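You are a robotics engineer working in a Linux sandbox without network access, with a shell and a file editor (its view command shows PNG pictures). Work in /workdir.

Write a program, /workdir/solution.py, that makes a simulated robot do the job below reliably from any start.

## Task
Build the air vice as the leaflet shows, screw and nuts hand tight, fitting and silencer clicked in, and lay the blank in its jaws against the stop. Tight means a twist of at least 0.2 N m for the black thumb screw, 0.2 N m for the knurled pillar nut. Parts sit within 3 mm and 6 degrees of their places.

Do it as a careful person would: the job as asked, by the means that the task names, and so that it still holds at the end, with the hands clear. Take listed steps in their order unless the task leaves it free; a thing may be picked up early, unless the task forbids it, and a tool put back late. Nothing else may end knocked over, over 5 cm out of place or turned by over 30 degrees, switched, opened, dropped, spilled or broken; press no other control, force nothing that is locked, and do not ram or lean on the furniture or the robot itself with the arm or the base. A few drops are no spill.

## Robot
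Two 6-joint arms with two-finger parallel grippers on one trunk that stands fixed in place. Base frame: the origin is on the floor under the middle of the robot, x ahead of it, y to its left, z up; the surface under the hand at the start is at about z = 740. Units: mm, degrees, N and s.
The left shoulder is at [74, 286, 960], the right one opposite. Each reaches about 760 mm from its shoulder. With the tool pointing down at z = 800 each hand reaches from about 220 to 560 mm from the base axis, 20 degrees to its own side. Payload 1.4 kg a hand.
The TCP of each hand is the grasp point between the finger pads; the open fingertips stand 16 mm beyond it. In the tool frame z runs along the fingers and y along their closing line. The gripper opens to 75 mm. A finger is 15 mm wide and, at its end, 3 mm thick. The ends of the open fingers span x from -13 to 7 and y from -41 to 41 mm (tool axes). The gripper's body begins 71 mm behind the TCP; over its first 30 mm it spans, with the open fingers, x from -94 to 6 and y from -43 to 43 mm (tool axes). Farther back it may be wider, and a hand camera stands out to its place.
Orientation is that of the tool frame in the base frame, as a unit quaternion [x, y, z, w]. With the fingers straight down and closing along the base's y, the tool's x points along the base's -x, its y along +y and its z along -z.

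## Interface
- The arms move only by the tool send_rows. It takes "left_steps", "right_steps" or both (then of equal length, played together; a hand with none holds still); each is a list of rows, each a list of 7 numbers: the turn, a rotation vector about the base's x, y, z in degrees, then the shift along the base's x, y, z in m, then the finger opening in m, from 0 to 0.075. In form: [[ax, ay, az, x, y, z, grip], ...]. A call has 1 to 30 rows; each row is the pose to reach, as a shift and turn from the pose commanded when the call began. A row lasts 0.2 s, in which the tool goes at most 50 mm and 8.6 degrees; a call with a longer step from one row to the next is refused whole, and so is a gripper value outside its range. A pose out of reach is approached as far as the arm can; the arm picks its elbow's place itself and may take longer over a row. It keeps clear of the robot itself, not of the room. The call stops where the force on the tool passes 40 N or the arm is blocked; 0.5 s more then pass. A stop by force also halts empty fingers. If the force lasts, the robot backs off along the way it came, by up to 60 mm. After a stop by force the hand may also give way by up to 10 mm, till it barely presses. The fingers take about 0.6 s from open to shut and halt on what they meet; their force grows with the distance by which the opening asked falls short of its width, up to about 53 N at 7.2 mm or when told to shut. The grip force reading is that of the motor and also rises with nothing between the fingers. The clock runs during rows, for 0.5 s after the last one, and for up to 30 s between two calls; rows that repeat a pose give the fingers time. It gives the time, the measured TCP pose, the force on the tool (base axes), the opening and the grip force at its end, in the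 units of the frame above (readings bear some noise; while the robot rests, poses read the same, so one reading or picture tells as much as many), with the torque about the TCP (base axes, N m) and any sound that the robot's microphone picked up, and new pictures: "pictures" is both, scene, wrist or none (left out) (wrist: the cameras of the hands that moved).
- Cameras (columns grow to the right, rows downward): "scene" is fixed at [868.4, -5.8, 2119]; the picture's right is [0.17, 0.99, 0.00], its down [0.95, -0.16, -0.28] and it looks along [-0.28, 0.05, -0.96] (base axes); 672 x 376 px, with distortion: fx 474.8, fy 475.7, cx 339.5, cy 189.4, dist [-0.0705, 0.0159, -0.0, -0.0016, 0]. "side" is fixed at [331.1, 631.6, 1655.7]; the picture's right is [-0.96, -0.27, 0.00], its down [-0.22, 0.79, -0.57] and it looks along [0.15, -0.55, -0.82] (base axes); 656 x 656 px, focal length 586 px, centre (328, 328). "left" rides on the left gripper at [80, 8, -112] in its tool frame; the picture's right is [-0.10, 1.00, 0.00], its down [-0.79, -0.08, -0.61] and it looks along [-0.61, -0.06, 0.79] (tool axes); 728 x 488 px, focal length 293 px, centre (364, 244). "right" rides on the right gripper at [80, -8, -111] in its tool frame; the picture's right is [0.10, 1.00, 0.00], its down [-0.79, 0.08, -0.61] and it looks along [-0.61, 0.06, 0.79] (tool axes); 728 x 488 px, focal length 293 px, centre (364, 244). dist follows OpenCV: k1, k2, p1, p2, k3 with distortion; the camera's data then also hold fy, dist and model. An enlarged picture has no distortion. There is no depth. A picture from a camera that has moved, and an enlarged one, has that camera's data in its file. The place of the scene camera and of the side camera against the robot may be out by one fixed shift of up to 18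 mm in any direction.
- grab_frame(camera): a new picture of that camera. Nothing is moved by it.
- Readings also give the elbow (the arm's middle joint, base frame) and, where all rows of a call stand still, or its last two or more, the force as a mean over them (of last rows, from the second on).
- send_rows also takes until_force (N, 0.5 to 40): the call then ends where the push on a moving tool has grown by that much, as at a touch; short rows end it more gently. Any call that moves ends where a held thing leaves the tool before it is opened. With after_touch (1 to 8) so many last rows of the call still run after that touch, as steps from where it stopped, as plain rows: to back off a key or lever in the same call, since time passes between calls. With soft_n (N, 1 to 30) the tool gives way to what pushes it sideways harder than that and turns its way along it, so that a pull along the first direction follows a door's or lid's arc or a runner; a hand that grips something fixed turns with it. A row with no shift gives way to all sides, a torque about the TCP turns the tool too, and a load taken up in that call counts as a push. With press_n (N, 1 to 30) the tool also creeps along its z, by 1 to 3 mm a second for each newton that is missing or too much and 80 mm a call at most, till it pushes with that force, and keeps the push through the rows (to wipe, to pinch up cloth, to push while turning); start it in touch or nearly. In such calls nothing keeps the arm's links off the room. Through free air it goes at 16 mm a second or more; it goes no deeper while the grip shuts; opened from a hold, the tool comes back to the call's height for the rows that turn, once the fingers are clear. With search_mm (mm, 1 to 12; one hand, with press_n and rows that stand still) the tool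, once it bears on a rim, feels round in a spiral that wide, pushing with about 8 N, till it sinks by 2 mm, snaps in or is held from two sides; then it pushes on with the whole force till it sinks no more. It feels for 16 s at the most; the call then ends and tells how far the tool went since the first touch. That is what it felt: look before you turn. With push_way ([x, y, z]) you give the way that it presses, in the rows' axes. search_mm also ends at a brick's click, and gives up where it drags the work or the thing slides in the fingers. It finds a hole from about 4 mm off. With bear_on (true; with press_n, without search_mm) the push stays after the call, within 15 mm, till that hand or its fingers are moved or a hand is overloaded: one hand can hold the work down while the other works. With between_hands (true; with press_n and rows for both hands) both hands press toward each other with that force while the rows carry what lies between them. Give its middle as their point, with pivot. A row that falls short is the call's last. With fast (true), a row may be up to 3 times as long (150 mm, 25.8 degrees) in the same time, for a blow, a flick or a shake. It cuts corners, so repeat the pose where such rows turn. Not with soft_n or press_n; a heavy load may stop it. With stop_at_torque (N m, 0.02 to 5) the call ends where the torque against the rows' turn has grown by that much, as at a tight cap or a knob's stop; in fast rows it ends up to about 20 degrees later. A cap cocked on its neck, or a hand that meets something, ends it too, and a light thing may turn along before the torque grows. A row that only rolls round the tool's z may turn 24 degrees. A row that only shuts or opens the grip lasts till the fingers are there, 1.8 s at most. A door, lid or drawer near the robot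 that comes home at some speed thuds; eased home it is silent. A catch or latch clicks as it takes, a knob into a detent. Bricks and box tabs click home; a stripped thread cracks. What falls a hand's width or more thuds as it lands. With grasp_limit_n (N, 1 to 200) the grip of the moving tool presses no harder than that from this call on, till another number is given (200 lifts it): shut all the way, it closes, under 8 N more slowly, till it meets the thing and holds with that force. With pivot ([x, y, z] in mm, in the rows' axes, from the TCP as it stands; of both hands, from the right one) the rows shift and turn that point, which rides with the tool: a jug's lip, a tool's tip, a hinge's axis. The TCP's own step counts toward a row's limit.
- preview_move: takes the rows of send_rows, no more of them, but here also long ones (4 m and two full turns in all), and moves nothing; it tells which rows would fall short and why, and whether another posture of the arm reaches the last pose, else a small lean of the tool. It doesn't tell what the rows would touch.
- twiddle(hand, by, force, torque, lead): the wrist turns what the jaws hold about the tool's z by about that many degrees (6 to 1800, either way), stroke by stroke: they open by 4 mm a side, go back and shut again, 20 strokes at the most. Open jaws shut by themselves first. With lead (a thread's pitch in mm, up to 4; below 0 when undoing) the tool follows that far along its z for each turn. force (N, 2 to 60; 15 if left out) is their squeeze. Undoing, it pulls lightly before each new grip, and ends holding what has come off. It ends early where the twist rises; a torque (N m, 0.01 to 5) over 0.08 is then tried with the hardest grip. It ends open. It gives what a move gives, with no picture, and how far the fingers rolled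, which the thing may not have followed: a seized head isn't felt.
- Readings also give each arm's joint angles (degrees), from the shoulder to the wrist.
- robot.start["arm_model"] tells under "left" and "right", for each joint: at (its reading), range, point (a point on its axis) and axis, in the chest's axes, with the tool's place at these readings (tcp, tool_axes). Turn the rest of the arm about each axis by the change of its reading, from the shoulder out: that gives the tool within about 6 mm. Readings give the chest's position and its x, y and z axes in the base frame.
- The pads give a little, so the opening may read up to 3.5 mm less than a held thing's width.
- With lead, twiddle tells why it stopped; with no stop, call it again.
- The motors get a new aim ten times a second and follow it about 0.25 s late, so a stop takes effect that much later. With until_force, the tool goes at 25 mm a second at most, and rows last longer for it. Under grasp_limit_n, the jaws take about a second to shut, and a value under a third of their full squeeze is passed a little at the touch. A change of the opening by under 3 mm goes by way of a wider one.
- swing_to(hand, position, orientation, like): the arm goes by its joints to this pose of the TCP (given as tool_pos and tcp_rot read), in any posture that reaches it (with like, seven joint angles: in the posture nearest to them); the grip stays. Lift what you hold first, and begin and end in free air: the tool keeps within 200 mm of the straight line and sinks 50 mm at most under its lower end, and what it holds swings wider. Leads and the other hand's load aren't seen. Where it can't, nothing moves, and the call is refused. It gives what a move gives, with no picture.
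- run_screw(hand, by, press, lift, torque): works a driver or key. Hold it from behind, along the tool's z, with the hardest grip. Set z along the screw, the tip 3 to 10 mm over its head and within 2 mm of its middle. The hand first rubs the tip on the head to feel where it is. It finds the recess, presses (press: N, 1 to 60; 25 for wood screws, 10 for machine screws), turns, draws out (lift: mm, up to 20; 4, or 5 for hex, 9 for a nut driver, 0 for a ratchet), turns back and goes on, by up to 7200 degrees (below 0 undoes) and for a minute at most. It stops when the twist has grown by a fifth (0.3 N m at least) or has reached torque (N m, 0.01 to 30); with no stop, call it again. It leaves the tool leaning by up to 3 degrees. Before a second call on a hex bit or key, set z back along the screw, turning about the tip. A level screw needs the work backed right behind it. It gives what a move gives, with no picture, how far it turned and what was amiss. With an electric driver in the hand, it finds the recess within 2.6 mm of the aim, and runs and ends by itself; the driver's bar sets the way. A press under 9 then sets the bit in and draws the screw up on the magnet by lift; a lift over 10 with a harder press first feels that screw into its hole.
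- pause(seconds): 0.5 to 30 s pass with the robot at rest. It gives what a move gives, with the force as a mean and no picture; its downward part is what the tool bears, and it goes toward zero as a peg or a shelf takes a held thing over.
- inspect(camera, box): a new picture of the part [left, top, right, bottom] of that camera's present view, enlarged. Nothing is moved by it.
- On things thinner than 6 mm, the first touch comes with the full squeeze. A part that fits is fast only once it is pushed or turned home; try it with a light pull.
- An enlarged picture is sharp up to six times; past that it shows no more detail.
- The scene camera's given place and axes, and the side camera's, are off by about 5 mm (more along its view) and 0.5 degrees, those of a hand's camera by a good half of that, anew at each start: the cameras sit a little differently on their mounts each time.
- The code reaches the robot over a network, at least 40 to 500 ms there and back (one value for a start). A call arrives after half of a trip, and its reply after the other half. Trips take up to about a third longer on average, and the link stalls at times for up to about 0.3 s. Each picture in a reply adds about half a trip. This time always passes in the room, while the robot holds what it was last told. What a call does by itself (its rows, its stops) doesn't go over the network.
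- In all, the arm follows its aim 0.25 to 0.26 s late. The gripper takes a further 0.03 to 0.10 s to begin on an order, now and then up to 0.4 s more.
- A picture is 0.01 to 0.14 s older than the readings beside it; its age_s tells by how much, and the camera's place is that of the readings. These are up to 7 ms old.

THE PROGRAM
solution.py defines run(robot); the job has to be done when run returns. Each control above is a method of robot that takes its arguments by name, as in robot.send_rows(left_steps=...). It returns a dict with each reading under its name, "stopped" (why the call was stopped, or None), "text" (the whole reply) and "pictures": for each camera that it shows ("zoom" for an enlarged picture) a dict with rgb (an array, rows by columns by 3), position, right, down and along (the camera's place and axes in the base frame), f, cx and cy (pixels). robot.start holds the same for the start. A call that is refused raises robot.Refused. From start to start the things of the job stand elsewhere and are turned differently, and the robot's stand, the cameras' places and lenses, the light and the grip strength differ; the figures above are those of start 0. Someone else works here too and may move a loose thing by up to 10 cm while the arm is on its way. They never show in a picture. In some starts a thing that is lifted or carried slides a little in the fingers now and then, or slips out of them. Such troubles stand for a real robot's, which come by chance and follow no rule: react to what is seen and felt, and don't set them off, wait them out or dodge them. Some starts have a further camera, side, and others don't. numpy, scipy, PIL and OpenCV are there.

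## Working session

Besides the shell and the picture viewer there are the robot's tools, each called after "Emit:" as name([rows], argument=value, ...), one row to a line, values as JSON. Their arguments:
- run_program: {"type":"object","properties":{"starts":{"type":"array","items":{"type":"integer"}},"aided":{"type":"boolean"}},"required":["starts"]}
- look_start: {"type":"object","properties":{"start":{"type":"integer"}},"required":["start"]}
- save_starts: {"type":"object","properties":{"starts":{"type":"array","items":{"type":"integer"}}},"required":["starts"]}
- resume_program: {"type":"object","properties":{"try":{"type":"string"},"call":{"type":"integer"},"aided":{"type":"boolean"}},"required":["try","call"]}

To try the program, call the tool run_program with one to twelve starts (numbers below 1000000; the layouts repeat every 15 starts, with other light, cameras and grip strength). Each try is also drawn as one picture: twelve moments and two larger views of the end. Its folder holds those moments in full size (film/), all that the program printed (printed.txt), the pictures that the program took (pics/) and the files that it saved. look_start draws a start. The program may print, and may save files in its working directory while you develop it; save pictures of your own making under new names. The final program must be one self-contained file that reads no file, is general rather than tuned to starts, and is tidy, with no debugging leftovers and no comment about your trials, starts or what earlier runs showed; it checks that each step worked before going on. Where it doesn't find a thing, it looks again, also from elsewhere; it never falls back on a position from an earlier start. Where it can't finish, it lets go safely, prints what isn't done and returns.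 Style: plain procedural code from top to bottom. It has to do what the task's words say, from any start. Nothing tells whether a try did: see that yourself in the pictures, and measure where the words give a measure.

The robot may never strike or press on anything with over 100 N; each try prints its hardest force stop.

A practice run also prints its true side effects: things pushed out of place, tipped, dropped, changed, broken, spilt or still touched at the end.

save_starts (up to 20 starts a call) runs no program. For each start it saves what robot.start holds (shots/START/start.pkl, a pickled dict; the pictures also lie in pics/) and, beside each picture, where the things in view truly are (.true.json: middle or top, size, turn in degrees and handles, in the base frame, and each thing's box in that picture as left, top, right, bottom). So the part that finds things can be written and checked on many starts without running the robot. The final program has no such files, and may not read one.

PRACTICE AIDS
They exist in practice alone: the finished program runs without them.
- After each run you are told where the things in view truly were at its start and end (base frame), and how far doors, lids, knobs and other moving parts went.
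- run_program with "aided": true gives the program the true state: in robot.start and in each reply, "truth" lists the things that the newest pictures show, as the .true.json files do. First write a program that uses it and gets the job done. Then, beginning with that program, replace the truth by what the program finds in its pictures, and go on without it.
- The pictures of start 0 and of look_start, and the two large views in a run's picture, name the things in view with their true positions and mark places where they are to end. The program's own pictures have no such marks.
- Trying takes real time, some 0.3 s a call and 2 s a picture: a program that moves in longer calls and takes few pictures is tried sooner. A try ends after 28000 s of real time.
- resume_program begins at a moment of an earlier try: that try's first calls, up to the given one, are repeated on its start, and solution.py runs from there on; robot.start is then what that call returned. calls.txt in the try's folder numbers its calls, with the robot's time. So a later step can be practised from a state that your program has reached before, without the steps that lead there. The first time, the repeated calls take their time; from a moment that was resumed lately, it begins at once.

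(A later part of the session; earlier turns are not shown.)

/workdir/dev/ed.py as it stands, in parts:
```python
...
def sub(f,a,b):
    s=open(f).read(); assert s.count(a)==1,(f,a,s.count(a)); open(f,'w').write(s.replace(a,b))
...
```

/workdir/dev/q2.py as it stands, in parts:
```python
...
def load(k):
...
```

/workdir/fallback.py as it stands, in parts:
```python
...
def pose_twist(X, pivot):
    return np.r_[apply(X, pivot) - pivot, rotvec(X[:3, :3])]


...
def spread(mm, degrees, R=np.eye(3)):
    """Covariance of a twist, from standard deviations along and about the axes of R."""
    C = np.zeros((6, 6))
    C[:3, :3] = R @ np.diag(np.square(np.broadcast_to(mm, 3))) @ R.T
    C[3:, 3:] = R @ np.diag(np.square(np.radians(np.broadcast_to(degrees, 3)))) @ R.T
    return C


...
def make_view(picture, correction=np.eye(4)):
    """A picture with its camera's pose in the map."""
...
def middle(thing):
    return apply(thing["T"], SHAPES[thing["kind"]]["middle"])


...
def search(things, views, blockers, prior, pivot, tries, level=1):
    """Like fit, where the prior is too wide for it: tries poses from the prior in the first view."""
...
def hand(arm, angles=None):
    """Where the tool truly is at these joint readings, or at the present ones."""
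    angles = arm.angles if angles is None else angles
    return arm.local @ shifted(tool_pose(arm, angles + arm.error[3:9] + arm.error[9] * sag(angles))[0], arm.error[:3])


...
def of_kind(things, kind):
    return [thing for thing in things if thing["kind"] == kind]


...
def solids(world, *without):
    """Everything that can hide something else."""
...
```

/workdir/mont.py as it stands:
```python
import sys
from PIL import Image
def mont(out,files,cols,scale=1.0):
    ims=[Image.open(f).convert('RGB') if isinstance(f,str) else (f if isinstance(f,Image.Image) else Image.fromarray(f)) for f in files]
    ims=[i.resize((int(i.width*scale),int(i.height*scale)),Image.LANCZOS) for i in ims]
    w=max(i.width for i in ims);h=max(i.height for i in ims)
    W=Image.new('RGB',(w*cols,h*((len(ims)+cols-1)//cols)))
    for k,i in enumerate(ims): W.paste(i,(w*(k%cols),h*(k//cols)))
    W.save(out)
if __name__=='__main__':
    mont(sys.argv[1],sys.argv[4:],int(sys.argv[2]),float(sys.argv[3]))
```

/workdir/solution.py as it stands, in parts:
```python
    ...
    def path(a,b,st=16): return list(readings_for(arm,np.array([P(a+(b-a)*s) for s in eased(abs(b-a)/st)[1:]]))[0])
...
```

```bash
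cd /workdir/dev; cat s5_find.py; cat tools.py lib.py ed.py build.py G; cat ../devsol.py; cat ../solution.py
```

```text
# ---------------------------------------------------------------- finding things

def overhead(views, area, scale=1.6):
    """Joins views from one place into one that looks straight down on area (x0, x1, y0, y1).

    The first view is the widest, and the others take over its brightness.
    """
    eye = views[0]["T"][:3, 3]
    size = np.array([area[3] - area[2], area[1] - area[0]]) * scale // 2 * 2
    top = dict(T=pose(rz(90) @ DOWN, eye), f=scale * (eye[2] - TABLE), size=size.astype(int), cache={},
               c=np.array([area[3] - eye[1], area[1] - eye[0]]) * scale)
    total, weights = 0, 0
    for i, view in enumerate(views):
        to, of = (np.array([[v["f"], 0, v["c"][0]], [0, v["f"], v["c"][1]], [0, 0, 1]]) @ v["T"][:3, :3].T
                  for v in (top, view))
        ramp = np.minimum(*np.meshgrid(*(np.minimum(np.arange(n), np.arange(n)[::-1]) for n in view["size"])))
        layers = np.dstack([view["image"], np.minimum(ramp, 25)]).astype(np.uint8)
        layers = cv2.warpPerspective(layers, to @ np.linalg.inv(of), top["size"])
        image, weight = layers[..., :3].astype(np.float32), layers[..., 3:].astype(np.float32)
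        if i == 0:
            wide, total, weights = image, image * 0.5, np.full_like(weight, 0.5)
        both = (weight[::8, ::8, 0] > 0) & (wide[::8, ::8, 1] > 0)
        if i and both.any():
            total += image * np.median((wide[::8, ::8][both] + 1) / (image[::8, ::8][both] + 1), axis=0) * weight
            weights += weight
    top["image"] = np.clip(total / weights, 0, 255).astype(np.uint8)
    return top


# Colours are logarithms of red / green, green / blue and green, less the table's: (mean, tolerance).
STEEL, BLACK = ((-0.23, -0.29, 0.5), (0.08, 0.1, 0.6)), ((-0.23, -0.31, -0.5), (0.08, 0.1, 0.45))
TINTS = dict(base=((-0.33, -0.42, 0), (0.12, 0.12, 0.5)), rack=((-0.03, 0.01, 0.22), (0.08, 0.12, 0.14)),
             fixed=BLACK, screw=BLACK, slider=((0.8, -0.1, -0.5), (0.35, 0.25, 0.9)),
             keeper=((-0.1, 0.4, 0.5), (0.16, 0.45, 0.7)), guard=((-0.05, 0.85, 0.4), (0.13, 0.3, 0.6)),
             pin=((0.4, 0.3, 0), (0.15, 0.3, 0.6)), fitting=((-0.8, -0.85, -0.2), (0.35, 0.35, 1.1)),
             silencer=((0.1, 0.55, -0.1), (0.12, 0.25, 0.7)), table=((0, 0, 0), (0.08, 0.12, 0.8)))
KINDS = dict(cylinder=1, slider=1, fixed=1, blank=1, guard=1, keeper=2, soft=2, screw=1, nut=4, spacer=1, pin=1,
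             fitting=1, silencer=1, dowel=2)
SINKS = dict(pin=12, dowel=12, screw=12, silencer=8, fitting=8)  # into the rack's holes
LOOK_ALIKE = dict(base=[0, 180], rack=[0, 180], keeper=[0, 180], fixed=[0, 180], blank=[0, 90])


def tint_map(top, kind):
    """How well (0 to 1) each pixel of the halved view has the colour of that kind of thing."""
    if "colours" not in top["cache"]:
        colours = cv2.transform(np.log(halved(top, 1) + 3), np.array([[1.0, -1, 0], [0, 1, -1], [0, 1, 0]]))
        sample = colours[::4, ::4].reshape(-1, 3)
        wood = sample[(np.abs(sample[:, :2] - (0.28, 0.33)) < (0.14, 0.15)).all(1)]
        colours -= np.float32(np.median(wood, axis=0) if len(wood) else (0.27, 0.31, 4.8))
        sample = colours[::8, ::8]
        wood = np.float32((np.abs(sample) < (0.1, 0.15, 0.8)).all(2))
        light = cv2.GaussianBlur(sample[..., 2] * wood, (0, 0), 14) / (cv2.GaussianBlur(wood, (0, 0), 14) + 1e-3)
        colours[..., 2] -= cv2.resize(light, colours.shape[1::-1])
        top["cache"]["colours"] = colours
    mean, tolerance = np.float32(TINTS.get(kind, STEEL))
    odd = cv2.transform(np.square((top["cache"]["colours"] - mean) / tolerance), np.ones((1, 3)))
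    return np.exp(-0.5 * odd * np.sqrt(odd))


def paint(mask, pixels, value):
    cv2.fillConvexPoly(mask, cv2.convexHull(np.rint(pixels).clip(-9999, 9999).astype(np.int32)), value)
    return mask


def table_top(top):
    """Marks in the view where things on the table may show, and gives the table's corners."""
    wood = cv2.morphologyEx(np.uint8(tint_map(top, "table") > 0.3), cv2.MORPH_OPEN, np.ones((9, 9)))
    rim = max(cv2.findContours(wood, cv2.RETR_EXTERNAL, cv2.CHAIN_APPROX_SIMPLE)[0], key=cv2.contourArea)
    top["table"] = cv2.dilate(paint(0 * wood, rim, 1), np.ones((31, 31)))
    return np.array([on_level(top, 2.0 * pixel, TABLE) for pixel in cv2.convexHull(rim)[:, 0]])


def unexplained(top, things):
    """1 where the halved view shows none of the known things, or only the rack's board."""
    mask = cv2.erode(np.uint8(halved(top, 1)[..., 1] > 0), np.ones((7, 7)))
    for thing in things:
        for piece in SHAPES[thing["kind"]]["pieces"][thing["kind"] == "rack":]:
            paint(mask, project(top, apply(thing["T"], piece))[0] / 2, 0)
    return mask


def rests(kind):
    """The poses in which a thing can lie on a level surface, the upright one first."""
    model = SHAPES[kind]
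    volumes = [ConvexHull(piece).volume for piece in model["pieces"]]
    planes = ConvexHull(model["corners"] - np.average(model["centres"], 0, volumes)).equations
    ups = [UP]
    for plane in planes:
        up = -plane[:3] if kind not in ROUND else np.array([np.hypot(*plane[:2]), 0, -plane[2]])
        if plane[3] > planes[planes[:, :3] @ plane[:3] > 0.7, 3].max() - 0.01 and max(ups @ up) < 0.99:
            ups.append(up)
    return [resting(kind, turn_onto(up + (1e-6, 0, 0), UP)) for up in ups]


def resting(kind, R):
    """The pose with that turn which puts a thing on z = 0, its middle over the origin."""
    model = SHAPES[kind]
    return pose(R, -np.r_[(R @ model["middle"])[:2], (model["corners"] @ R[2]).min()])


def stencil(kind, rest):
    """What shows of a thing from straight above: edge points, their directions, points just inside and outside."""
    thing, eye = dict(kind=kind, T=rest), UP * 900
    points, directions, gaps = outline(thing, eye)
    shown = ~hidden(points, eye, [thing]) & (np.abs(directions[:, 2]) < 0.95)
    length = np.cumsum(gaps * shown)
    chosen = np.searchsorted(length, (np.arange(70) + 0.5) / 70 * length[-1])
    points, directions = points[chosen], directions[chosen]
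    across = unit(np.cross(directions, UP)) * np.clip(SHAPES[kind]["radius"] / 20, 2.5, 5)
    beside = np.vstack([points + across, points - across])
    inside = hidden(eye + (beside - eye) * 1.2, eye, [thing])
    return points, directions, beside[inside][::2], beside[~inside][::2]


def sightings(top, tint, kind, rest, most):
    """The best places for a thing in that rest: score, pose about a point of it, that point's height and pixel."""
    points, directions, inside, outside = stencil(kind, rest)
    anchor, extent = points.mean(0), np.ptp(points[:, :2], axis=0)
    offsets, depth = np.vstack([points, inside, outside]) - anchor, top["T"][2, 3] - TABLE - anchor[2]
    maps = np.concatenate([edge_maps(top, 1), np.uint8(tint * 255)[None]]).ravel()
    likely = cv2.blur(tint, (int(0.5 * extent.min()) + 4,) * 2) * top["table"]
    stride = 1 if extent.max() < 40 else 2
    pixels = np.argwhere(likely[::stride, ::stride] > (0.22 if extent.max() > 100 else 0.1))[:, ::-1] * stride
    parallax = np.rint(offsets[:, 2, None, None] / depth * (pixels - top["c"] / 2)).astype(np.int32)
    spots = (pixels + parallax) @ [1, tint.shape[1]]
    best, turns = np.zeros(len(pixels)), np.zeros(len(pixels))
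    span = 45 if kind == "leaflet" else 0.1 if kind in ROUND and abs(rest[2, 2]) > 0.99 else 180
    for turn in np.arange(-span, span, np.clip(300 / extent.max(), 1.4, 15)):
        axes = rz(-turn) @ top["T"][:3, :2]
        along, channels = directions @ axes, np.full(len(offsets), 8)
        channels[:len(along)] = np.rint(np.arctan2(along[:, 0], -along[:, 1]) * 8 / np.pi) % 8
        at = np.rint(offsets @ axes * top["f"] / 2 / depth).astype(int) @ [1, tint.shape[1]] + channels * tint.size
        under = np.split(maps.take(at[:, None] + spots, mode="clip"), [len(points), len(points) + len(inside)])
        edges, within, beyond = (rows.sum(0, dtype=np.uint16) / (255 * max(len(rows), 1)) for rows in under)
        score = (edges + 0.05) * (within - 0.5 * beyond)
        turns[score > best] = turn
        best = np.maximum(best, score)
    found = []
    while len(found) < most and best.max(initial=0) > 0.03:
        i = best.argmax()
        found.append((best[i], pose(rz(turns[i])) @ shifted(rest, -anchor), anchor[2], 2.0 * pixels[i]))
        best[np.linalg.norm(pixels - pixels[i], axis=1) < max(10, 0.25 * extent.min())] = 0
    return found


def levels(things, kind, T):
    """The heights at which a thing with its foot about there may stand."""
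    found = {0}
    for rack in of_kind(things, "rack"):
        x, y, _ = apply(inv(rack["T"]), T[:3, 3])
        if abs(x) < 140 and abs(y) < 57:
            found = {RACK_TOP} | (found if abs(x) > 130 or abs(y) > 47 else set())
            if kind in SINKS and min(np.hypot(x - hole[0], y - hole[1]) for hole in RACK_HOLES) < 3:
                found.add(RACK_TOP - SINKS[kind])
    return found


def candidates(top, things, kind, most):
    """Standing things of a kind that the view from above shows besides the known ones."""
    tint = tint_map(top, kind)
    if kind not in ("rack", "slider", "fitting", "silencer"):
        light = top["cache"]["colours"][..., 2] > (-0.2 if kind in ("dowel", "pin") else -9)
        tint = np.maximum(tint, light * (tint_map(top, "table") < 0.1) * np.where(halved(top, 1)[..., 1] > 215, 0.7, 0.4))
    tint = np.float32(tint * unexplained(top, things))
    poses = [resting(kind, ry(tilt)) for tilt in ((0, 180) if kind == "nut" else (0,))]
    seen = sorted((s for rest in poses for s in sightings(top, tint, kind, rest, most)), key=lambda s: -s[0])
    found = []
    for score, T, height, pixel in seen[:most + len(poses) - 1]:
        for level, turn in itertools.product((0, 4, 8, RACK_TOP), LOOK_ALIKE.get(kind, [0])):
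            thing = dict(kind=kind, T=shifted(T, on_level(top, pixel, TABLE + level + height)), doubt=1.5)
            thing["T"] = about(rz(turn), middle(thing)) @ thing["T"]
            if level in levels(things, kind, thing["T"]):
                result = fit([thing], [top], things, spread((3, 3, 15 if kind == "base" else 0.3), (0.3, 0.3, 5)), middle(thing), 3)
                clear = (result["support"] + score) * min(1, result["count"] / 12) - 0.1 * (lean(T) > 1)
                found.append(dict(thing, T=result["X"] @ thing["T"], clear=clear))
    return found


def inside(points, thing, grown=0.0):
    """Which points lie within the thing."""
    planes = SHAPES[thing["kind"]]["planes"]
    return (planes[..., :3] @ apply(inv(thing["T"]), points).T + planes[..., 3:] < grown).all(1).any(0)


def overlap(eye, one, other):
    """Whether two things that were seen from eye can only be two readings of the same thing."""
    def covered(a, b):
        points = apply(a["T"], SHAPES[a["kind"]]["corners"]) * 0.6 + 0.4 * middle(a)
        return hidden(eye + 1.2 * (points - eye), eye, [b]).mean() + 2 * inside(points, b).mean()
    return max(covered(one, other), covered(other, one)) > 0.45


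def find(top, things, wanted, least, ghosts=()):
    """Adds to things the clearest sightings of the wanted kinds, up to their numbers. Ghosts are sightings known to be false."""
    found, taken = [], list(ghosts)
    for kind, number in wanted.items():
        if len(of_kind(things, kind)) < number:
            found += candidates(top, things, kind, number + 2)
    for thing in sorted(found, key=lambda thing: -thing["clear"]):
        if (thing["clear"] > least and len(of_kind(things, thing["kind"])) < wanted[thing["kind"]]
                and not any(overlap(top["T"][:3, 3], thing, other) for other in taken)):
            things.append(thing)
            taken.append(thing)


def odd_spots(top, things, table):
    """Places where the view from above shows corners that no known thing accounts for, the plainest first."""
    image = cv2.GaussianBlur(np.log(halved(top, 1) + 25), (0, 0), 0.8)
    mask = cv2.erode(paint(np.zeros(image.shape[:2], np.uint8), project(top, table)[0] / 2, 1), np.ones((9, 9)))
    mask &= cv2.erode(unexplained(top, of_kind(things, "leaflet")), np.ones((15, 15)))
    for pixel in project(top, visible_edges(top, things, [], 2.0, 99999)[0])[0] / 2:
        cv2.circle(mask, np.rint(pixel).astype(int), 3, 0, -1)
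    gx, gy = (np.tanh(2 * cv2.Sobel(image, -1, *way)) * mask[..., None] for way in ((1, 0), (0, 1)))
    xx, yy, xy = (cv2.GaussianBlur(g.mean(2), (0, 0), 7) for g in (gx * gx, gy * gy, gx * gy))
    odd, spots = xx + yy - np.hypot(xx - yy, 2 * xy), []
    while odd.max() > 0.1 and len(spots) < 8:
        blobs = cv2.connectedComponents(np.uint8(odd > 0.35 * odd.max()))[1]
        blob = blobs == blobs.flat[odd.argmax()]
        spots.append(2.0 * np.argwhere(blob).mean(0)[::-1])
        odd[cv2.dilate(np.uint8(blob), np.ones((15, 15))) > 0] = 0
    return spots


def of_kind(things, kind):
    return [thing for thing in things if thing["kind"] == kind]
import pickle,sys,glob,json
sys.path.insert(0,'/workdir')
from mont import mont
np.set_printoptions(precision=2,suppress=True,linewidth=200)
def overlay(view,things,blockers=(),im=None,col=(0,255,0),s=1):
    if im is None: im=cv2.resize(view['image'],None,fx=s,fy=s,interpolation=cv2.INTER_CUBIC)
    P,_,_=visible_edges(view,things,blockers,4/s,5000)
    for u,v in (project(view,P)[0]+.5)*s-.5: cv2.circle(im,(int(round(u*8)),int(round(v*8))),6,col,-1,cv2.LINE_AA,3)
    return im
def truth(i):
    d={}
    for f in glob.glob(f'/workdir/shots/{i}/pics/*.true.json'):
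        for t in json.load(open(f))['things']: d[(t['name'],tuple(t['centre']))]=t
    return [tthing(t) for t in d.values()]
KIND={'short dowel pin':'dowel','fixed jaw':'fixed','sliding jaw':'slider','keeper strip':'keeper','stepped soft jaw':'soft','air cylinder':'cylinder','rod guard':'guard','orange tipped stop pin':'pin','trial blank':'blank','black thumb screw':'screw','knurled pillar nut':'nut'}
def tthing(t):
    k=KIND[t['name']]; R=rz(t['yaw'])
    return dict(kind=k,T=pose(R,np.array(t['centre'])-R@SHAPES[k]['middle']),tilt=t['tilt'])
def fit_dims(kind,obs,fixed=(),rounds=5,sig=1.5):
    # obs: list of dict(views,T,blockers,prior)
    f,d=PM[kind]; names=[n for n in d if n not in fixed]; d0=dict(d)
    for n in names: d[n]+=np.random.uniform(-.01,.01)
    for rd in range(rounds):
        SHAPES[kind]=f(**d); S0=SHAPES[kind]
        pert=[f(**{**d,n:d[n]+1e-5}) for n in names]
        n=len(names); A=np.zeros((n+6*len(obs),)*2); b=np.zeros(len(A)); rms=[]
        A[:n,:n]=np.eye(n)/sig**2; b[:n]=[(d0[k]-d[k])/sig**2 for k in names]
        for oi,o in enumerate(obs):
            sl=np.r_[np.arange(n),n+6*oi+np.arange(6)]; th=dict(kind=kind,T=o['T'])
            A[np.ix_(sl[n:],sl[n:])]+=np.linalg.inv(o.get('prior',spread(5,3)))*(30 if 'mean' in o else 1)
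            if 'mean' in o: b[sl[n:]]-=30*np.linalg.inv(o['prior'])@pose_twist(o['T']@inv(o['mean']),o['mean'][:3,3])
            for v in o['views']:
                eye=v['T'][:3,3]; SHAPES[kind]=S0; P,D,_=outline(th,eye); dP=[]
                for S in pert: SHAPES[kind]=S; dP.append((outline(th,eye)[0]-P)/1e-5)
                SHAPES[kind]=S0
                at,z=project(v,P); k=(z>20)&(at>5).all(1)&(at<v['size']-6).all(1)&~hidden(P,eye,[th]+o.get('blockers',[]))
                if k.sum()<5: continue
                P,D,z=P[k],D[k],z[k]; dP=np.array(dP)[:,k]; at,N=edge_normals(v,P,D)
                w=max(1.0,np.median(v['f']/z)*[1,.6,.35,.2,.1,.1,.1,.1][rd]); off,st=edges_across(v,at,N,min(2*w+1,9.9))
                W=st*np.exp(-.5*(off/w)**2); tot=W.sum(1); e=(W**2*off).sum(1)/((W**2).sum(1)+1e-12)
                push=(np.c_[N*v['f'],-((at-v['c'])*N).sum(1)]/z[:,None])@v['T'][:3,:3].T
                J=np.c_[(dP*push).sum(2).T,push,np.cross(P-o['T'][:3,3],push)]; tr=tot**2/(tot**2+.08)
                A[np.ix_(sl,sl)]+=J.T@(J*tr[:,None]); b[sl]+=J.T@(tr*e); rms.append((np.sqrt((tr*e*e).sum()/tr.sum()),tr.mean()))
        x=np.linalg.solve(A,b)
        for i,k in enumerate(names): d[k]+=x[i]
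        for oi,o in enumerate(obs): o['T']=twist_pose(x[n+6*oi:n+6*oi+6],o['T'][:3,3])@o['T']
    SHAPES[kind]=f(**d); sd=np.sqrt(np.diag(np.linalg.inv(A)))
    print(kind,' '.join('%s=%.2f%s'%(k,d[k],'(%.1f)'%s if s>.1 else '') for k,s in zip(names,sd)),'| rms,found',np.mean(rms,0))
def save_dims(): json.dump({k:v[1] for k,v in PM.items()},open('/workdir/dev/dims.json','w'))
def tool(r,h): return pose(Rotation.from_quat(r[h+'_tcp_rot']).as_matrix(),r[h+'_tool_pos'])
def rectify(v,T,ax,lim,at,s=5,g=10):
    # plane of frame T spanned by axes ax=(i,j); lim=(a0,a1,b0,b1); third coordinate = at
    a=np.arange(lim[0],lim[1],1/s); b=np.arange(lim[2],lim[3],1/s); P=np.full((len(b),len(a),3),float(at))
    P[...,ax[0]]=a[None]; P[...,ax[1]]=b[:,None]
    im=cv2.remap(v['image'],project(v,apply(T,P))[0].astype(np.float32),None,cv2.INTER_CUBIC); o=im.copy()
    for x in np.arange(np.ceil(lim[0]/g)*g,lim[1],g): u=int((x-lim[0])*s); cv2.line(o,(u,0),(u,len(b)),(255,255,0)); cv2.putText(im,'%g'%x,(u+1,10),0,.35,(255,255,255)); cv2.putText(o,'%g'%x,(u+1,10),0,.35,(255,255,255))
    for y in np.arange(np.ceil(lim[2]/g)*g,lim[3],g): u=int((y-lim[2])*s); cv2.line(o,(0,u),(len(a),u),(255,255,0)); cv2.putText(im,'%g'%y,(1,u-1),0,.35,(255,255,255)); cv2.putText(o,'%g'%y,(1,u-1),0,.35,(255,255,255))
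    return cv2.addWeighted(im,.75,o,.25,0)
# ---- development tracing (not in the final program)
import time,os,copy
DEG=np.array([1,1,1,57.3,57.3,57.3]); _L={'n':0,'t':0,'pic':0,'t0':time.time()}
def trace(*a):
    if a[0]=='TROUBLE': LIMIT['troubles']-=1
    with open('log.txt','a') as f: print('[%d %.0fs %.0fr]'%(_L['n'],_L['t'],time.time()-_L['t0']),*[('%.2f'%x if isinstance(x,(float,np.floating)) else x) for x in a],file=f)
def trace_view(name,view,things,blockers=()):
    os.makedirs('o',exist_ok=True); _L['pic']+=1
    cv2.imwrite('o/%04d_%d_%s.jpg'%(_L['n'],_L['pic'],name),(overlay(view,things,blockers) if things else view['image'])[...,::-1])
LIMIT=dict(real=3600,troubles=8)
class Cap(BaseException): pass
class Spy:
    def __init__(s,robot): s.r=robot; s.start=robot.start; s.Refused=robot.Refused; s.truth=None
    def __getattr__(s,k):
        def f(**kw):
            if time.time()-_L['t0']>LIMIT['real'] or LIMIT['troubles']<0: raise Cap()
            r=getattr(s.r,k)(**kw); _L['n']+=1; _L['t']=r.get('time_s',_L['t'])
            if r.get('truth'): s.truth=r['truth']
            if r.get('stopped'): trace('STOPPED',r['stopped'])
            for l in r.get('text','').split('\n'):
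                if l and k in ('send_rows','swing_to') and not l.startswith(('left','right','stop','time_s','chest','truth')): trace('TEXT',l[:300])
            return r
        return f
def checkpoint(world,name,say=True):
    os.makedirs('ck',exist_ok=True)
    if not os.path.exists('ck/start.pkl'): pickle.dump(world.robot.start,open('ck/start.pkl','wb'))
    w=copy.copy(world); w.robot=None; w.grasps={}; w.top=None; pickle.dump((w,dict(_L)),open('ck/%d.pkl'%_L['n'],'wb'))
    if say: trace('CHECKPOINT',name)
def restore(robot,path,n=None):
    if n is None: world,L,start=pickle.load(open(path,'rb'))
    else: (world,L),start=(pickle.load(open(f'/workdir/runs/{path}/ck/{k}.pkl','rb')) for k in (n,'start'))
    _L.update(n=L['n'],t=L['t']); world.robot=robot; robot.start=start; world.grasps={}; world.clicked=False; world.ghosts=getattr(world,"ghosts",[]); return world
_drive=drive
def drive(world,*a,**k):
    r=_drive(world,*a,**k); checkpoint(world,'',False); return r
def true_of(world,name):
    t=world.robot.truth or []
    return [(x['centre'],x['yaw'],x['tilt']) for x in (t if isinstance(t,list) else t['things']) if name in x['name']]
import os
os.environ["OMP_NUM_THREADS"]="1"; os.environ["OPENBLAS_NUM_THREADS"]="1"
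import glob as _g
for _f in sorted(_g.glob('/workdir/dev/s[0-9]_*.py'))+['/workdir/dev/tools.py']: exec(compile(open(_f).read(),_f,'exec'))
import re
def sub(f,a,b):
    s=open(f).read(); assert s.count(a)==1,(f,a,s.count(a)); open(f,'w').write(s.replace(a,b))
def fn(f,name,new):
    s=open(f).read(); m=re.search(r'^def %s\(.*?(?=^def |^# -----|^class |^[A-Z#]|\Z)'%name,s,re.S|re.M); assert m,name
    open(f,'w').write(s[:m.start()]+new.strip('\n')+('\n\n\n' if m.end()<len(s) else '\n')*bool(new)+s[m.end():])
import ast,glob,sys,re
src=''.join(open(f).read() for f in sorted(glob.glob('/workdir/dev/s[0-9]_*.py')))
lines=src.split('\n'); drop=set()
def is_trace(n):
    if isinstance(n,ast.Expr) and isinstance(n.value,ast.Call) and getattr(n.value.func,'id','') in ('trace','trace_view'): return True
    return isinstance(n,(ast.For,ast.If)) and all(is_trace(b) for b in n.body) and not n.orelse
for n in ast.walk(ast.parse(src)):
    if is_trace(n): drop|=set(range(n.lineno-1,n.end_lineno))
out='\n'.join(l for i,l in enumerate(lines) if i not in drop)
out=re.sub(r'\n{4,}','\n\n\n',out).rstrip('\n')+'\n'
assert not re.search(r'\btrace(_view)?\(|DEG',out.replace('np.trace(',''))
compile(out,'x','exec'); open(sys.argv[1] if len(sys.argv)>1 else '/workdir/solution.py','w').write(out); print(len(out.split('\n')),'lines')
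#!/bin/bash
# G run from to [extra grep -v patterns]: log between two calls
d=/workdir/runs/$1; a=$2; b=$3; shift 3; v="-e TEXT.left -e TEXT.right -e TEXT.stop"; for p in "$@"; do v="$v -e $p"; done
awk -v a=$a -v b=$b '{n=substr($1,2)+0} n>=a&&n<=b' $d/log.txt | grep -v $v | sed -E 's/  */ /g; s/\[ /[/g; s/^\[([0-9]+) [0-9]+s [0-9]+r\]/\1/; s/ \]/]/g' | cut -c1-${W:-130}
import sys
sys.path.insert(0,'/workdir/dev')
import lib
from lib import Spy,Cap,LIMIT
def run(robot):
    LIMIT.update(real=3600,troubles=10)
    try: lib.run(Spy(robot))
    except Cap: print('CAPPED')
import sys
sys.path.insert(0,'/workdir/dev')
from lib import *
def run(robot):
    world=restore(Spy(robot),'032_start29',159); thing=of_kind(world.things,'screw')[0]; arm=world.arms[0]
    T0=hand(arm); head=apply(thing['T'],(0,0,60)); head[:2]=apply(T0,PAD*.6)[:2]
    def P(a): return about(rz(-a),head)@T0
    def ang(): return -np.degrees(rotvec(hand(arm)[:3,:3]@T0[:3,:3].T)[2])
    def path(a,b,st=16): return list(readings_for(arm,np.array([P(a+(b-a)*s) for s in eased(abs(b-a)/st)[1:]]))[0])
    def say(n,c): trace(n,'cmd',c,'ang %.1f'%ang(),'M',arm.moment[2],'open',arm.opening,(hand(arm)-P(ang()))[:3,3].round(1))
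    for g in (23.5,23.5,24.5):
        p=path(0,-150); drive(world,arm,along(arm,p+p[-1:]),44); say('back',-150)
        p=path(-150,0); drive(world,arm,along(arm,p[:1]+p+p[-1:]),g); say('forth %g'%g,0)
        take(world,world.robot.pause(seconds=1)); say('pause',0)
    p=path(0,-100); drive(world,arm,along(arm,p+p[-1:]),44); set_grip(world,arm,0,0); say('grip',-100); last=-100
    for a in (1,2,3,4,5,6,8,10,14,18,16,14,13,12,11,10,8,6,2,-2,-8,-16,-30,-20,-10,-5,0,5,10):
        drive(world,arm,along(arm,path(last,a-100,3))); last=a-100; say('step',last)
    set_grip(world,arm,44,44)
```

```bash
cd /workdir; grep -n "TROUBLE" runs/032_start29/log.txt runs/032_start17/log.txt | cut -c1-160; n=$(grep "fingers missed" runs/032_start29/log.txt | head -1 | sed -E 's/^\[([0-9]+).*/\1/'); W=140 dev/G 032_start29 $((n-8)) $((n+75)) alight bear height bearings vice
```

```text
runs/032_start29/log.txt:460:[467 1194s 1495r] TROUBLE the nut does not come tight
runs/032_start29/log.txt:470:[492 1228s 1537r] TROUBLE the nut does not come tight
runs/032_start29/log.txt:558:[587 1415s 1744r] TROUBLE the fingers missed the silencer
runs/032_start17/log.txt:191:[210 482s 514r] TROUBLE the cylinder is not where it was
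runs/032_start17/log.txt:251:[278 646s 686r] TROUBLE stopped in row 11 (right hand): the held thing left the tool; the commanded pose is now the measured one
579 held silencer 0.71 147 [-1.33 0.33 2.76 -0.19 -2.06 0.65]
580 peck 0 [1. 1.9 -1.6] early 0
582 plan silencer right pick 1.41 direct 1.31 0.13 via 1000.00 tilt 30.10 J3 89.11
584 closely silencer 0.70 136 [3.12 -1.52 -0.69 1.71 -5.14 0.89]
586 gripped 0.00 [3.87 5.18 -4.5 -0.77 0.91 -0.53]
587 TROUBLE the fingers missed the silencer
602 group base 0.84 0 [0.05 0.02 0. -0. 0. -0.03]
602 group rack 0.85 0 [0. -0. 0. -0. 0. 0.01]
602 gone silencer 0.13 [523. -352. 747.]
607 examine ['silencer'] [570. -340. 758.] silencer 0.79 [573. -346. 743.] 98.38
607 plan silencer right pick 0.90 direct 1.31 0.13 via 1000.00 tilt 28.38 J3 63.67
609 closely silencer 0.75 131 [2.24 -0.57 -2.65 -0.69 -0.48 -0.22]
611 gripped 14.30 [-0.06 -0.53 -1.31 0.41 -0.2 0.12]
612 site True 1.32 [522. 79. 796.] gap 9
616 held silencer 0.84 99 [0.01 -0.01 -0.83 0.12 5.56 -0.42]
617 peck 0 [-1.5 0.2 7.7] early 0
619 peck 1 [-1.4 1.1 7.6] early 0
621 peck 2 [1.5 -0.3 7.3] early 0
623 peck 3 [0.2 0.5 7.8] early 0
628 held silencer 0.82 95 [-0.25 0.04 0.37 -0.12 -0.7 0.39]
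629 peck 4 [0.3 -2.4 5.4] early 0
631 TEXT heard: snap
636 HOME? silencer 0.83 84 [-0.18 0.15 0.62 -0.75 1.22 -0.01]
636 DONE silencer
636 plan fitting right pick 0.18 direct 0.36 0.19 via 1000.00 tilt 34.71 J3 106.03
638 closely fitting 0.89 129 [-3.06 1.71 -2.04 0.28 0.69 0.27]
640 gripped 12.70 [0.43 -1.69 0.27 0.04 -0.09 -0.1]
641 site True 0.36 [522. 43. 796.] gap 9
645 held fitting 0.95 122 [-0.62 0.1 0.32 0.24 -0.23 -0.17]
646 peck 0 [-0.8 0.2 5.9] early 0
649 TEXT heard: snap
650 TEXT heard: pop
654 HOME? fitting 0.84 128 [-0.71 0.12 -0.6 0.34 0.36 0.12]
654 plan fitting left pick 0.14 direct 0.19 0.19 via 1000.00 tilt 24.84 J3 59.10
659 closely fitting 0.88 139 [-0.74 -1.58 1.18 0.15 -0.34 -0.1]
661 TEXT heard: snap
661 gripped 12.50 [-0.97 -0.67 -0.72 0.01 -0.03 0.04]
662 TEXT heard: pop
662 site True 0.19 [522. 43. 796.] gap 9
```

```bash
cd /workdir; W=130 dev/G 032_start29 566 586 bearings vice; echo; W=130 dev/G 032_start29 644 675 bearings vice; echo;  W=130 dev/G 032_start17 270 305 bearings vice alight bear height
```

```text
569 HOME? guard 0.85 297 [-0.82 -1.54 0.12 -0.11 0.66 -0.01]
569 DONE guard
569 plan silencer right pick 0.43 direct 2000.00 0.12 via 12.62 tilt 4.13 J3 119.23
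573 alight [2.3 -1. 0.3] [0.1 -0. -0.2 0.1 0.1 -0.1] J3 116 True
574 closely silencer 0.72 152 [-1.26 -0.44 -1.57 -2.13 5.87 -2.1]
575 alight [2.4 -1.8 0.1] [0.1 -0. -0.2 0.1 0.1 -0.1] J3 112 False
576 gripped 14.60 [-3.16 -2.43 -0.35 0.17 -0.7 0.15]
577 site False 12.60 [528. -337. 750.] gap 9
578 alight [2.9 -1.9 0.5] [0.1 -0.1 -0. 0.1 0. -0.1] J3 62 True
579 held silencer 0.71 147 [-1.33 0.33 2.76 -0.19 -2.06 0.65]
580 alight [1.9 -1. 0.4] [0.1 -0.1 -0. 0.1 0. -0.1] J3 62 False
580 peck 0 [1. 1.9 -1.6] early 0
582 plan silencer right pick 1.41 direct 1.31 0.13 via 1000.00 tilt 30.10 J3 89.11
583 alight [0.1 -1.7 0.1] [0.2 -0.1 0. 0. -0. -0.1] J3 88 True
584 closely silencer 0.70 136 [3.12 -1.52 -0.69 1.71 -5.14 0.89]
585 alight [1. -0.7 1.1] [0.2 -0.1 0. 0. -0. -0.1] J3 91 False
586 gripped 0.00 [3.87 5.18 -4.5 -0.77 0.91 -0.53]

645 held fitting 0.95 122 [-0.62 0.1 0.32 0.24 -0.23 -0.17]
646 alight [0.1 0.8 -0.1] [-0. 0. -0. -0. -0. -0.1] J3 65 False
646 peck 0 [-0.8 0.2 5.9] early 0
647 bear 1 0.00 [0.1 -0.1 -0.1] [1.5 1.1 2.]
647 height 1.77 of 8
648 bear 1 0.00 [0.3 0.4 1.8] [4.3 3.1 2.3]
648 height 1.89 of 8
649 TEXT heard: snap
649 bear 3 1.50 [-0.4 0.7 0.2] [2.1 1.4 3.2]
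649 height 0.73 of 8
650 TEXT heard: pop
654 HOME? fitting 0.84 128 [-0.71 0.12 -0.6 0.34 0.36 0.12]
654 plan fitting left pick 0.14 direct 0.19 0.19 via 1000.00 tilt 24.84 J3 59.10
658 alight [-0.7 0.2 0.7] [0. 0. -0. -0. -0.1 0.] J3 51 True
659 closely fitting 0.88 139 [-0.74 -1.58 1.18 0.15 -0.34 -0.1]
660 alight [-1. -0.6 0.4] [0. 0. -0. -0. -0.1 0.] J3 59 False
661 TEXT heard: snap
661 gripped 12.50 [-0.97 -0.67 -0.72 0.01 -0.03 0.04]
662 TEXT heard: pop
662 site True 0.19 [522. 43. 796.] gap 9
663 alight [-0.9 -1.3 0.] [0. -0. 0. -0.1 -0.1 0.] J3 58 True
666 held fitting 0.87 118 [-0.57 -0.04 0.74 0.27 -0.49 -0.13]
667 alight [-0.3 0. 1.1] [0. -0. 0. -0.1 -0.1 0.] J3 59 False
667 peck 0 [0.1 -0.3 7.1] early 0
668 TEXT heard: snap
668 bear 1 0.00 [-0.2 -0.3 -2.7] [1.3 -1.5 -0.7]
668 height -0.31 of 8
673 HOME? fitting 0.87 134 [1.56 0. -0.62 -0.06 -0.23 0.5]
673 DONE fitting
673 plan pin left pick 0.09 direct 0.19 0.12 via 1000.00 tilt 25.07 J3 62.72
674 alight [0.4 0.4 -0.6] [0. -0. 0. -0.1 -0.1 0.] J3 55 True
675 closely pin 0.77 151 [1.52 -0.8 0.04 0.1 -0.05 -0.]

270 turned False 44 2.15 25.40 [-0.2 1.2 1.6] 0.11 [8.7 3. -1.2]
271 turned False 44 1.39 25.00 [0.2 -0.2 -0.4] 0.12 [7.4 1.1 -1.]
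272 turned False 44 0.62 24.80 [0.2 -0.3 -0.7] 0.09 [7.9 2.2 -1.6]
275 tight? False 44 -0.14 24.40 [-0.3 0.5 -1.4] 0.38 [7.4 0.7 -2.9]
278 STOPPED stopped in row 11 (right hand): the held thing left the tool; the commanded pose is now the measured one
278 TROUBLE stopped in row 11 (right hand): the held thing left the tool; the commanded pose is now the measured one
293 group base 0.86 0 [0.08 0.1 0. 0. -0. -0.06]
293 group rack 0.96 0 [-0. -0.01 0. 0. -0. 0.]
293 stroke right 220 tilt 0.00 43 0.00
300 STOPPED stopped in row 4 (right hand): the torque grew by the amount asked; the commanded pose is now the measured one
300 tight? True 0 -0.76 24.80 [-0.5 1.5 -2.] 0.02 [2.2 1.9 0.]
305 HOME? nut 0.78 281 [-0.11 -0.3 -0.38 -0.8 0.5 -0.]
305 DONE nut
305 plan nut right pick 0.00 direct 0.00 0.00 via 1000.00 tilt 0.17 J3 122.33
305 plan nut right pick 0.00 direct 0.00 0.00 via 1000.00 tilt 0.14 J3 124.62
305 plan nut right pick 0.00 direct 0.00 0.00 via 1000.00 tilt 0.39 J3 101.59
```

```bash
cd /workdir; ls runs/032_start29/pics | sed -n '60,72p'; ls runs/032_start29/pics | wc -l; grep -n closely runs/032_start29/log.txt | head -3; sed -n '50,58p' runs/032_start29/calls.txt | cut -c1-150; cat dev/m2.py | head -40; ls runs/032_start29/ck | sort -n | head -30 | tr '\n' ' '; du -sh runs; df -h /workdir | tail -1
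```

```text
062_zoom.png
064_zoom.json
064_zoom.png
071_zoom.json
071_zoom.png
077_zoom.json
077_zoom.png
078_zoom.json
078_zoom.png
079_left.json
079_left.png
089_zoom.json
089_zoom.png
578
30:[55 134s 140r] closely dowel 0.88 129 [ 0.03  0.06  0.72 -0.14 -0.17 -0.  ]
54:[77 177s 179r] closely dowel 0.82 163 [-1.45 -0.39 -2.37 -0.33  0.43  1.36]
69:[93 215s 214r] closely dowel 0.81 101 [-0.17  0.8   1.45 -0.12 -0.16 -0.02]
50 118.0 s inspect
51 125.3 s send_rows
52 127.0 s swing_to
53 128.9 s send_rows
54 134.1 s send_rows
55 134.2 s inspect
56 138.1 s send_rows
57 139.6 s send_rows
58 141.3 s send_rows
from lib import *
import re
from scipy.optimize import least_squares
def data(run,name):
    cks=sorted(int(os.path.basename(f)[:-4]) for f in glob.glob(f'../runs/{run}/ck/[0-9]*.pkl')); out=[]; err=None
    for l in open(f'../runs/{run}/log.txt'):
        m=re.match(r'\[(\d+) .*?\] bearings %s (\S+) \d+ \[(.*?)\] \[(.*?)\]'%name,l)
        if not m: continue
        n=int(m[1]); c=max(k for k in cks if k<=n); w=pickle.load(open(f'../runs/{run}/ck/{c}.pkl','rb'))[0]; a=w.arms[name=='right']; a.local=np.eye(4)
        if float(m[2])>.6 and (not out or out[-1][3]!=c):
            T=hand(a); out.append((a.angles,twist_pose(np.array(m[3].split(),float)/DEG,T[:3,3])@T,n,c))
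    return out
def regress(D,name,extra):
    a=make_arm(name,1 if name=='left' else -1)
    def res(x):
        r=[]
        for q,T,n,c in D:
            H=shifted(tool_pose(a,q+x[3:9]+x[9]*sag(q)+extra(x[10:],q))[0],x[:3]); r.append(pose_twist(T@inv(H),H[:3,3])*DEG)
        return np.array(r)
    x=least_squares(lambda x:np.r_[(res(x)/[.5,.5,.5,.12,.12,.12]).ravel(),x[10:]/1,x[2]/3],np.zeros(22)).x
    return x,res(x)
if __name__=='__main__':
  for run in sys.argv[1:]:
    for name in ('left','right'):
        D=data(run,name)
        for lab,ex in (('plain',lambda e,q:0),('gain',lambda e,q:e[:6]*(q-[0,50,80,30,0,0])/57),('harm',lambda e,q:e[:6]*np.sin(np.radians(q))+e[6:]*np.cos(np.radians(q)))):
            x,r=regress(D,name,ex); print(run[-2:],name,len(D),lab,'rms',r.std(0).round(2),'x',x[:10].round(1),x[10:16].round(1) if lab=='gain' else '')
start.pkl 16.pkl 17.pkl 19.pkl 21.pkl 23.pkl 25.pkl 27.pkl 29.pkl 30.pkl 32.pkl 34.pkl 36.pkl 38.pkl 40.pkl 42.pkl 44.pkl 46.pkl 47.pkl 49.pkl 51.pkl 53.pkl 54.pkl 56.pkl 57.pkl 58.pkl 59.pkl 63.pkl 64.pkl 65.pkl 2.7G	runs
/dev/vda        252G  5.1G   77G   7% /
```

```bash
cd /workdir; ls runs/032_start29/pics | grep png | sed -n '20,40p' | tr '\n' ' '; cat runs/032_start29/pics/077_zoom.json; ls runs/032_start29/pics | grep png | tail -3; cat > dev/z1.py <<'E'
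from lib import *
import re
from PIL import Image
def load_view(run,n,T):
    f=glob.glob(f'../runs/{run}/pics/{n:03d}_*.png')
    if not f: return None
    j=json.load(open(f[0][:-4]+'.json')); j['rgb']=np.array(Image.open(f[0]).convert('RGB'))
    return dict(make_view(j),T=T)
def state(run,n):
    cks=sorted(int(os.path.basename(f)[:-4]) for f in glob.glob(f'../runs/{run}/ck/[0-9]*.pkl'))
    return pickle.load(open(f'../runs/{run}/ck/{max(k for k in cks if k<=n)}.pkl','rb'))[0]
if __name__=='__main__':
  for run in sys.argv[1:]:
    for l in open(f'../runs/{run}/log.txt'):
        m=re.match(r'\[(\d+) .*?\] closely (\w+) (\S+) \d+ \[(.*?)\]',l)
        if not m: continue
        n=int(m[1]); w=state(run,n); arm=[a for a in w.arms if not a.parked][0]
        th=min(of_kind(w.things,m[2]),key=lambda t:np.linalg.norm(middle(t)-hand(arm)[:3,3]))
        v=load_view(run,n,hand(arm)@arm.camera)
        if v is None: continue
        r=search([th],[v],solids(w,th),spread((4,4,6),(.5,.5,2)),middle(th),16)
        sd=np.sqrt(np.diag(np.linalg.inv(r['known']+np.linalg.inv(spread((4,4,6),(.5,.5,2))))))[2]
        print(run[-2:],n,arm.name[0],m[2][:5],'%.2f>%.2f'%(float(m[3]),r['support']),'z %.1f>%.1f(%.1f)'%(float(m[4].split()[2]),pose_twist(r['X'],middle(th))[2],sd),middle(th)[:2].round().astype(int),arm.angles[1:4].round().astype(int))
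E
cd dev; python3 z1.py 032_start29 032_start24 2>&1 | sed -E 's/  */ /g' | head -60
```

```text
026_zoom.png 028_zoom.png 031_zoom.png 038_zoom.png 041_zoom.png 044_zoom.png 047_zoom.png 049_zoom.png 052_zoom.png 055_zoom.png 062_zoom.png 064_zoom.png 071_zoom.png 077_zoom.png 078_zoom.png 079_left.png 089_zoom.png 090_zoom.png 091_left.png 098_zoom.png 104_zoom.png {"position": [591.3, 333.3, 922.5], "right": [0.9086, -0.4178, 0.0051], "down": [-0.3514, -0.7575, 0.5501], "along": [-0.2259, -0.5016, -0.8351], "f": 1021.7, "cx": 364.0, "cy": 359.0, "age_s": 0.131}805_zoom.png
806_zoom.png
807_left.png
29 55 l dowel 0.88>0.42 z 0.7>-0.4(4.7) [425 40] [46 79 54]
29 77 r dowel 0.82>0.22 z -2.4>14.4(0.6) [ 608 -304] [58 55 41]
29 216 l keepe 0.90>0.00 z -0.2>0.0(6.0) [618 446] [71 38 47]
29 233 l keepe 0.82>0.39 z -1.2>10.5(0.2) [685 325] [73 41 29]
29 269 r cylin 0.92>0.20 z -1.4>-2.9(0.2) [605 -86] [53 66 25]
29 554 l guard 0.85>0.00 z -0.3>0.0(6.0) [388 183] [ 23 114 31]
29 609 r silen 0.75>0.17 z -2.6>-1.7(1.2) [ 571 -346] [60 63 52]
24 65 r dowel 0.80>0.26 z -0.0>13.5(0.8) [ 539 -311] [56 57 64]
24 142 l screw 0.32>0.68 z -1.2>6.1(0.0) [ 430 -318] [69 48 0]
24 226 l screw 0.32>0.00 z -0.3>0.0(6.0) [ 430 -319] [70 47 1]
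24 282 l screw 0.27>0.00 z -0.7>0.0(6.0) [ 431 -318] [69 49 0]
```

```bash
cd /workdir/dev; python3 - <<'E'
from ed import *
sub('z1.py',"""    f=glob.glob(f'../runs/{run}/pics/{n:03d}_*.png')
    if not f: return None
""","""    calls=[int(l.split()[0]) for l in open(f'../runs/{run}/calls.txt') if l.split()[-1] in ('inspect','grab_frame')]
    files=sorted(glob.glob(f'../runs/{run}/pics/*.png'),key=lambda f:int(os.path.basename(f).split('_')[0]))
    f=[files[calls.index(n)-len(calls)]]
""")
E
python3 z1.py 032_start29 032_start17 032_start22 2>&1 | sed -E 's/  */ /g' | head -70
```

```text
29 55 l dowel 0.88>0.88 z 0.7>1.3(0.5) [425 40] [46 79 54]
29 77 r dowel 0.82>0.83 z -2.4>-3.0(0.3) [ 608 -304] [58 55 41]
29 93 l dowel 0.81>0.81 z 1.4>2.7(0.6) [384 -38] [56 58 66]
29 110 l fixed 0.90>0.90 z -0.0>-0.0(0.1) [386 382] [ 26 110 36]
29 127 l screw 0.70>0.76 z 3.4>3.4(0.0) [ 400 -332] [72 43 0]
29 168 l slide 0.91>0.90 z 0.9>0.9(0.1) [483 589] [54 62 44]
29 192 l slide 0.85>0.85 z 0.4>0.4(0.1) [522 152] [52 63 63]
29 216 l keepe 0.90>0.92 z -0.2>-0.2(0.1) [618 446] [71 38 47]
29 233 l keepe 0.82>0.83 z -1.2>-1.2(0.0) [685 325] [73 41 29]
29 244 l keepe 0.98>0.99 z -1.8>-1.9(0.1) [450 390] [40 92 49]
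29 269 r cylin 0.92>0.90 z -1.4>-1.5(0.1) [605 -86] [53 66 25]
29 288 l nut 0.63>0.63 z 0.1>0.2(0.1) [459 -41] [54 57 49]
29 334 l nut 0.71>0.71 z 1.1>1.1(0.1) [443 -89] [54 59 43]
29 389 l nut 0.63>0.63 z 0.2>0.3(0.1) [ 445 -143] [56 57 31]
29 429 r nut 0.67>0.67 z -2.1>-2.2(0.1) [ 496 -167] [ 32 101 17]
29 521 l soft 0.87>0.87 z -2.1>-2.2(0.1) [510 317] [51 66 63]
29 537 l soft 0.85>0.86 z -0.6>-0.7(0.2) [512 468] [57 53 66]
29 554 l guard 0.85>0.86 z -0.3>-0.4(0.1) [388 183] [ 23 114 31]
29 574 r silen 0.72>0.63 z -1.6>-5.8(0.3) [ 338 -242] [ 25 116 37]
29 584 r silen 0.70>0.75 z -0.7>-5.6(0.3) [ 520 -350] [48 88 38]
29 609 r silen 0.75>0.76 z -2.6>-3.4(0.3) [ 571 -346] [60 63 52]
29 638 r fitti 0.89>0.92 z -2.0>-2.7(0.2) [ 390 -173] [ 31 102 52]
29 659 l fitti 0.88>0.87 z 1.2>1.2(0.2) [523 44] [54 51 54]
29 675 l pin 0.77>0.77 z 0.0>0.0(0.4) [ 389 -127] [53 55 46]
29 694 r blank 0.96>0.96 z -2.2>-2.2(0.0) [ 669 -204] [57 72 2]
29 708 l blank 0.90>0.90 z -0.5>-0.6(0.1) [390 60] [40 89 49]
29 734 l blank 0.95>0.95 z -1.0>-1.0(0.1) [525 207] [43 72 46]
17 44 r dowel 0.83>0.83 z 0.5>0.6(0.5) [ 392 -543] [49 71 60]
17 62 r dowel 0.85>0.85 z -1.4>-1.9(0.3) [ 575 -130] [56 60 41]
17 79 r fixed 0.97>0.97 z 1.3>1.4(0.1) [251 -3] [ 33 100 48]
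17 98 r screw 0.56>0.67 z -0.3>-0.4(0.2) [ 281 -608] [36 85 59]
17 153 r slide 0.91>0.91 z 2.1>2.1(0.1) [247 155] [56 58 57]
17 169 r keepe 0.96>0.96 z -1.3>-1.3(0.1) [480 82] [63 50 44]
17 191 l keepe 0.93>0.93 z -1.8>-1.9(0.1) [291 251] [ 6 143 24]
17 210 r cylin 0.18>0.22 z -0.4>-8.3(0.3) [ 426 -302] [40 85 55]
17 228 r cylin 0.89>0.89 z -0.9>-0.9(0.1) [ 405 -362] [37 90 53]
17 245 r nut 0.86>0.85 z -0.9>-1.1(0.2) [ 290 -289] [ 12 125 44]
17 307 r nut 0.86>0.86 z -0.5>-0.5(0.1) [ 304 -339] [ 15 121 45]
17 344 r nut 0.86>0.86 z -0.7>-0.8(0.2) [ 291 -416] [ 17 118 46]
17 380 r nut 0.83>0.83 z 0.2>0.2(0.1) [ 356 -457] [33 99 49]
17 419 l soft 0.88>0.88 z -1.3>-1.4(0.2) [333 177] [ 24 111 42]
17 435 l soft 0.88>0.90 z -1.1>-2.1(0.1) [394 280] [ 21 113 43]
17 458 r guard 0.94>0.95 z -0.1>-0.1(0.0) [ 539 -363] [ 33 105 3]
17 475 r silen 0.85>0.86 z 1.0>1.3(0.4) [ 190 -493] [ 13 130 37]
17 493 r silen 0.83>0.81 z 0.1>-0.0(0.4) [ 376 -165] [ 20 106 55]
17 510 r fitti 0.95>0.96 z -0.3>-0.4(0.3) [ 281 -250] [ 14 129 37]
17 526 r pin 0.87>0.87 z 0.0>-0.0(0.4) [ 248 -375] [ -1 135 47]
17 543 r blank 0.91>0.90 z 0.2>0.1(0.1) [ 557 -448] [61 52 57]
22 41 l dowel 0.92>0.92 z 0.1>0.1(0.3) [363 35] [45 79 66]
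22 58 l dowel 0.77>0.77 z -0.3>-0.5(0.5) [367 78] [47 77 61]
22 77 l fixed 0.94>0.94 z 0.1>0.2(0.1) [402 372] [33 99 53]
22 97 r screw 0.83>0.80 z 0.7>0.6(0.0) [ 502 -387] [ 30 123 -24]
22 174 l screw 0.70>0.75 z 0.2>-2.3(0.2) [525 220] [55 53 75]
22 331 l slide 0.87>0.94 z 1.4>1.4(0.1) [404 486] [ 26 113 23]
22 419 l slide 0.92>0.92 z 0.8>0.8(0.1) [455 324] [43 84 61]
22 444 l keepe 0.75>0.90 z -4.3>-4.4(0.1) [665 296] [68 51 23]
22 454 l keepe 0.96>0.95 z 0.1>0.1(0.1) [390 0] [ 35 109 6]
22 471 l keepe 0.92>0.93 z -2.9>-2.9(0.1) [633 104] [72 37 36]
22 481 l keepe 0.95>0.95 z -1.0>-1.0(0.1) [390 0] [45 85 38]
22 501 r cylin 0.92>0.92 z -1.5>-1.5(0.1) [ 584 -123] [49 76 22]
22 525 l nut 0.82>0.75 z -1.3>-0.5(0.1) [449 -90] [55 60 38]
22 607 r nut 0.78>0.79 z -1.0>-1.0(0.1) [ 447 -253] [ 31 103 36]
22 665 r nut 0.83>0.84 z -2.3>-2.4(0.2) [ 448 -144] [49 69 73]
22 708 r nut 0.83>0.85 z -1.6>-1.8(0.2) [ 448 -199] [42 78 66]
```

```bash
cd /workdir; ls runs/032_start29/o/ | grep -E "^0(574|579|584|609)"; python3 mont.py v/m.png 2 0.9 runs/032_start29/o/0574* runs/032_start29/o/0579* runs/032_start29/o/0584* runs/032_start29/o/0609*
```

```text
0574_86_closely.jpg
0579_87_held.jpg
0584_88_closely.jpg
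0609_92_closely.jpg
```

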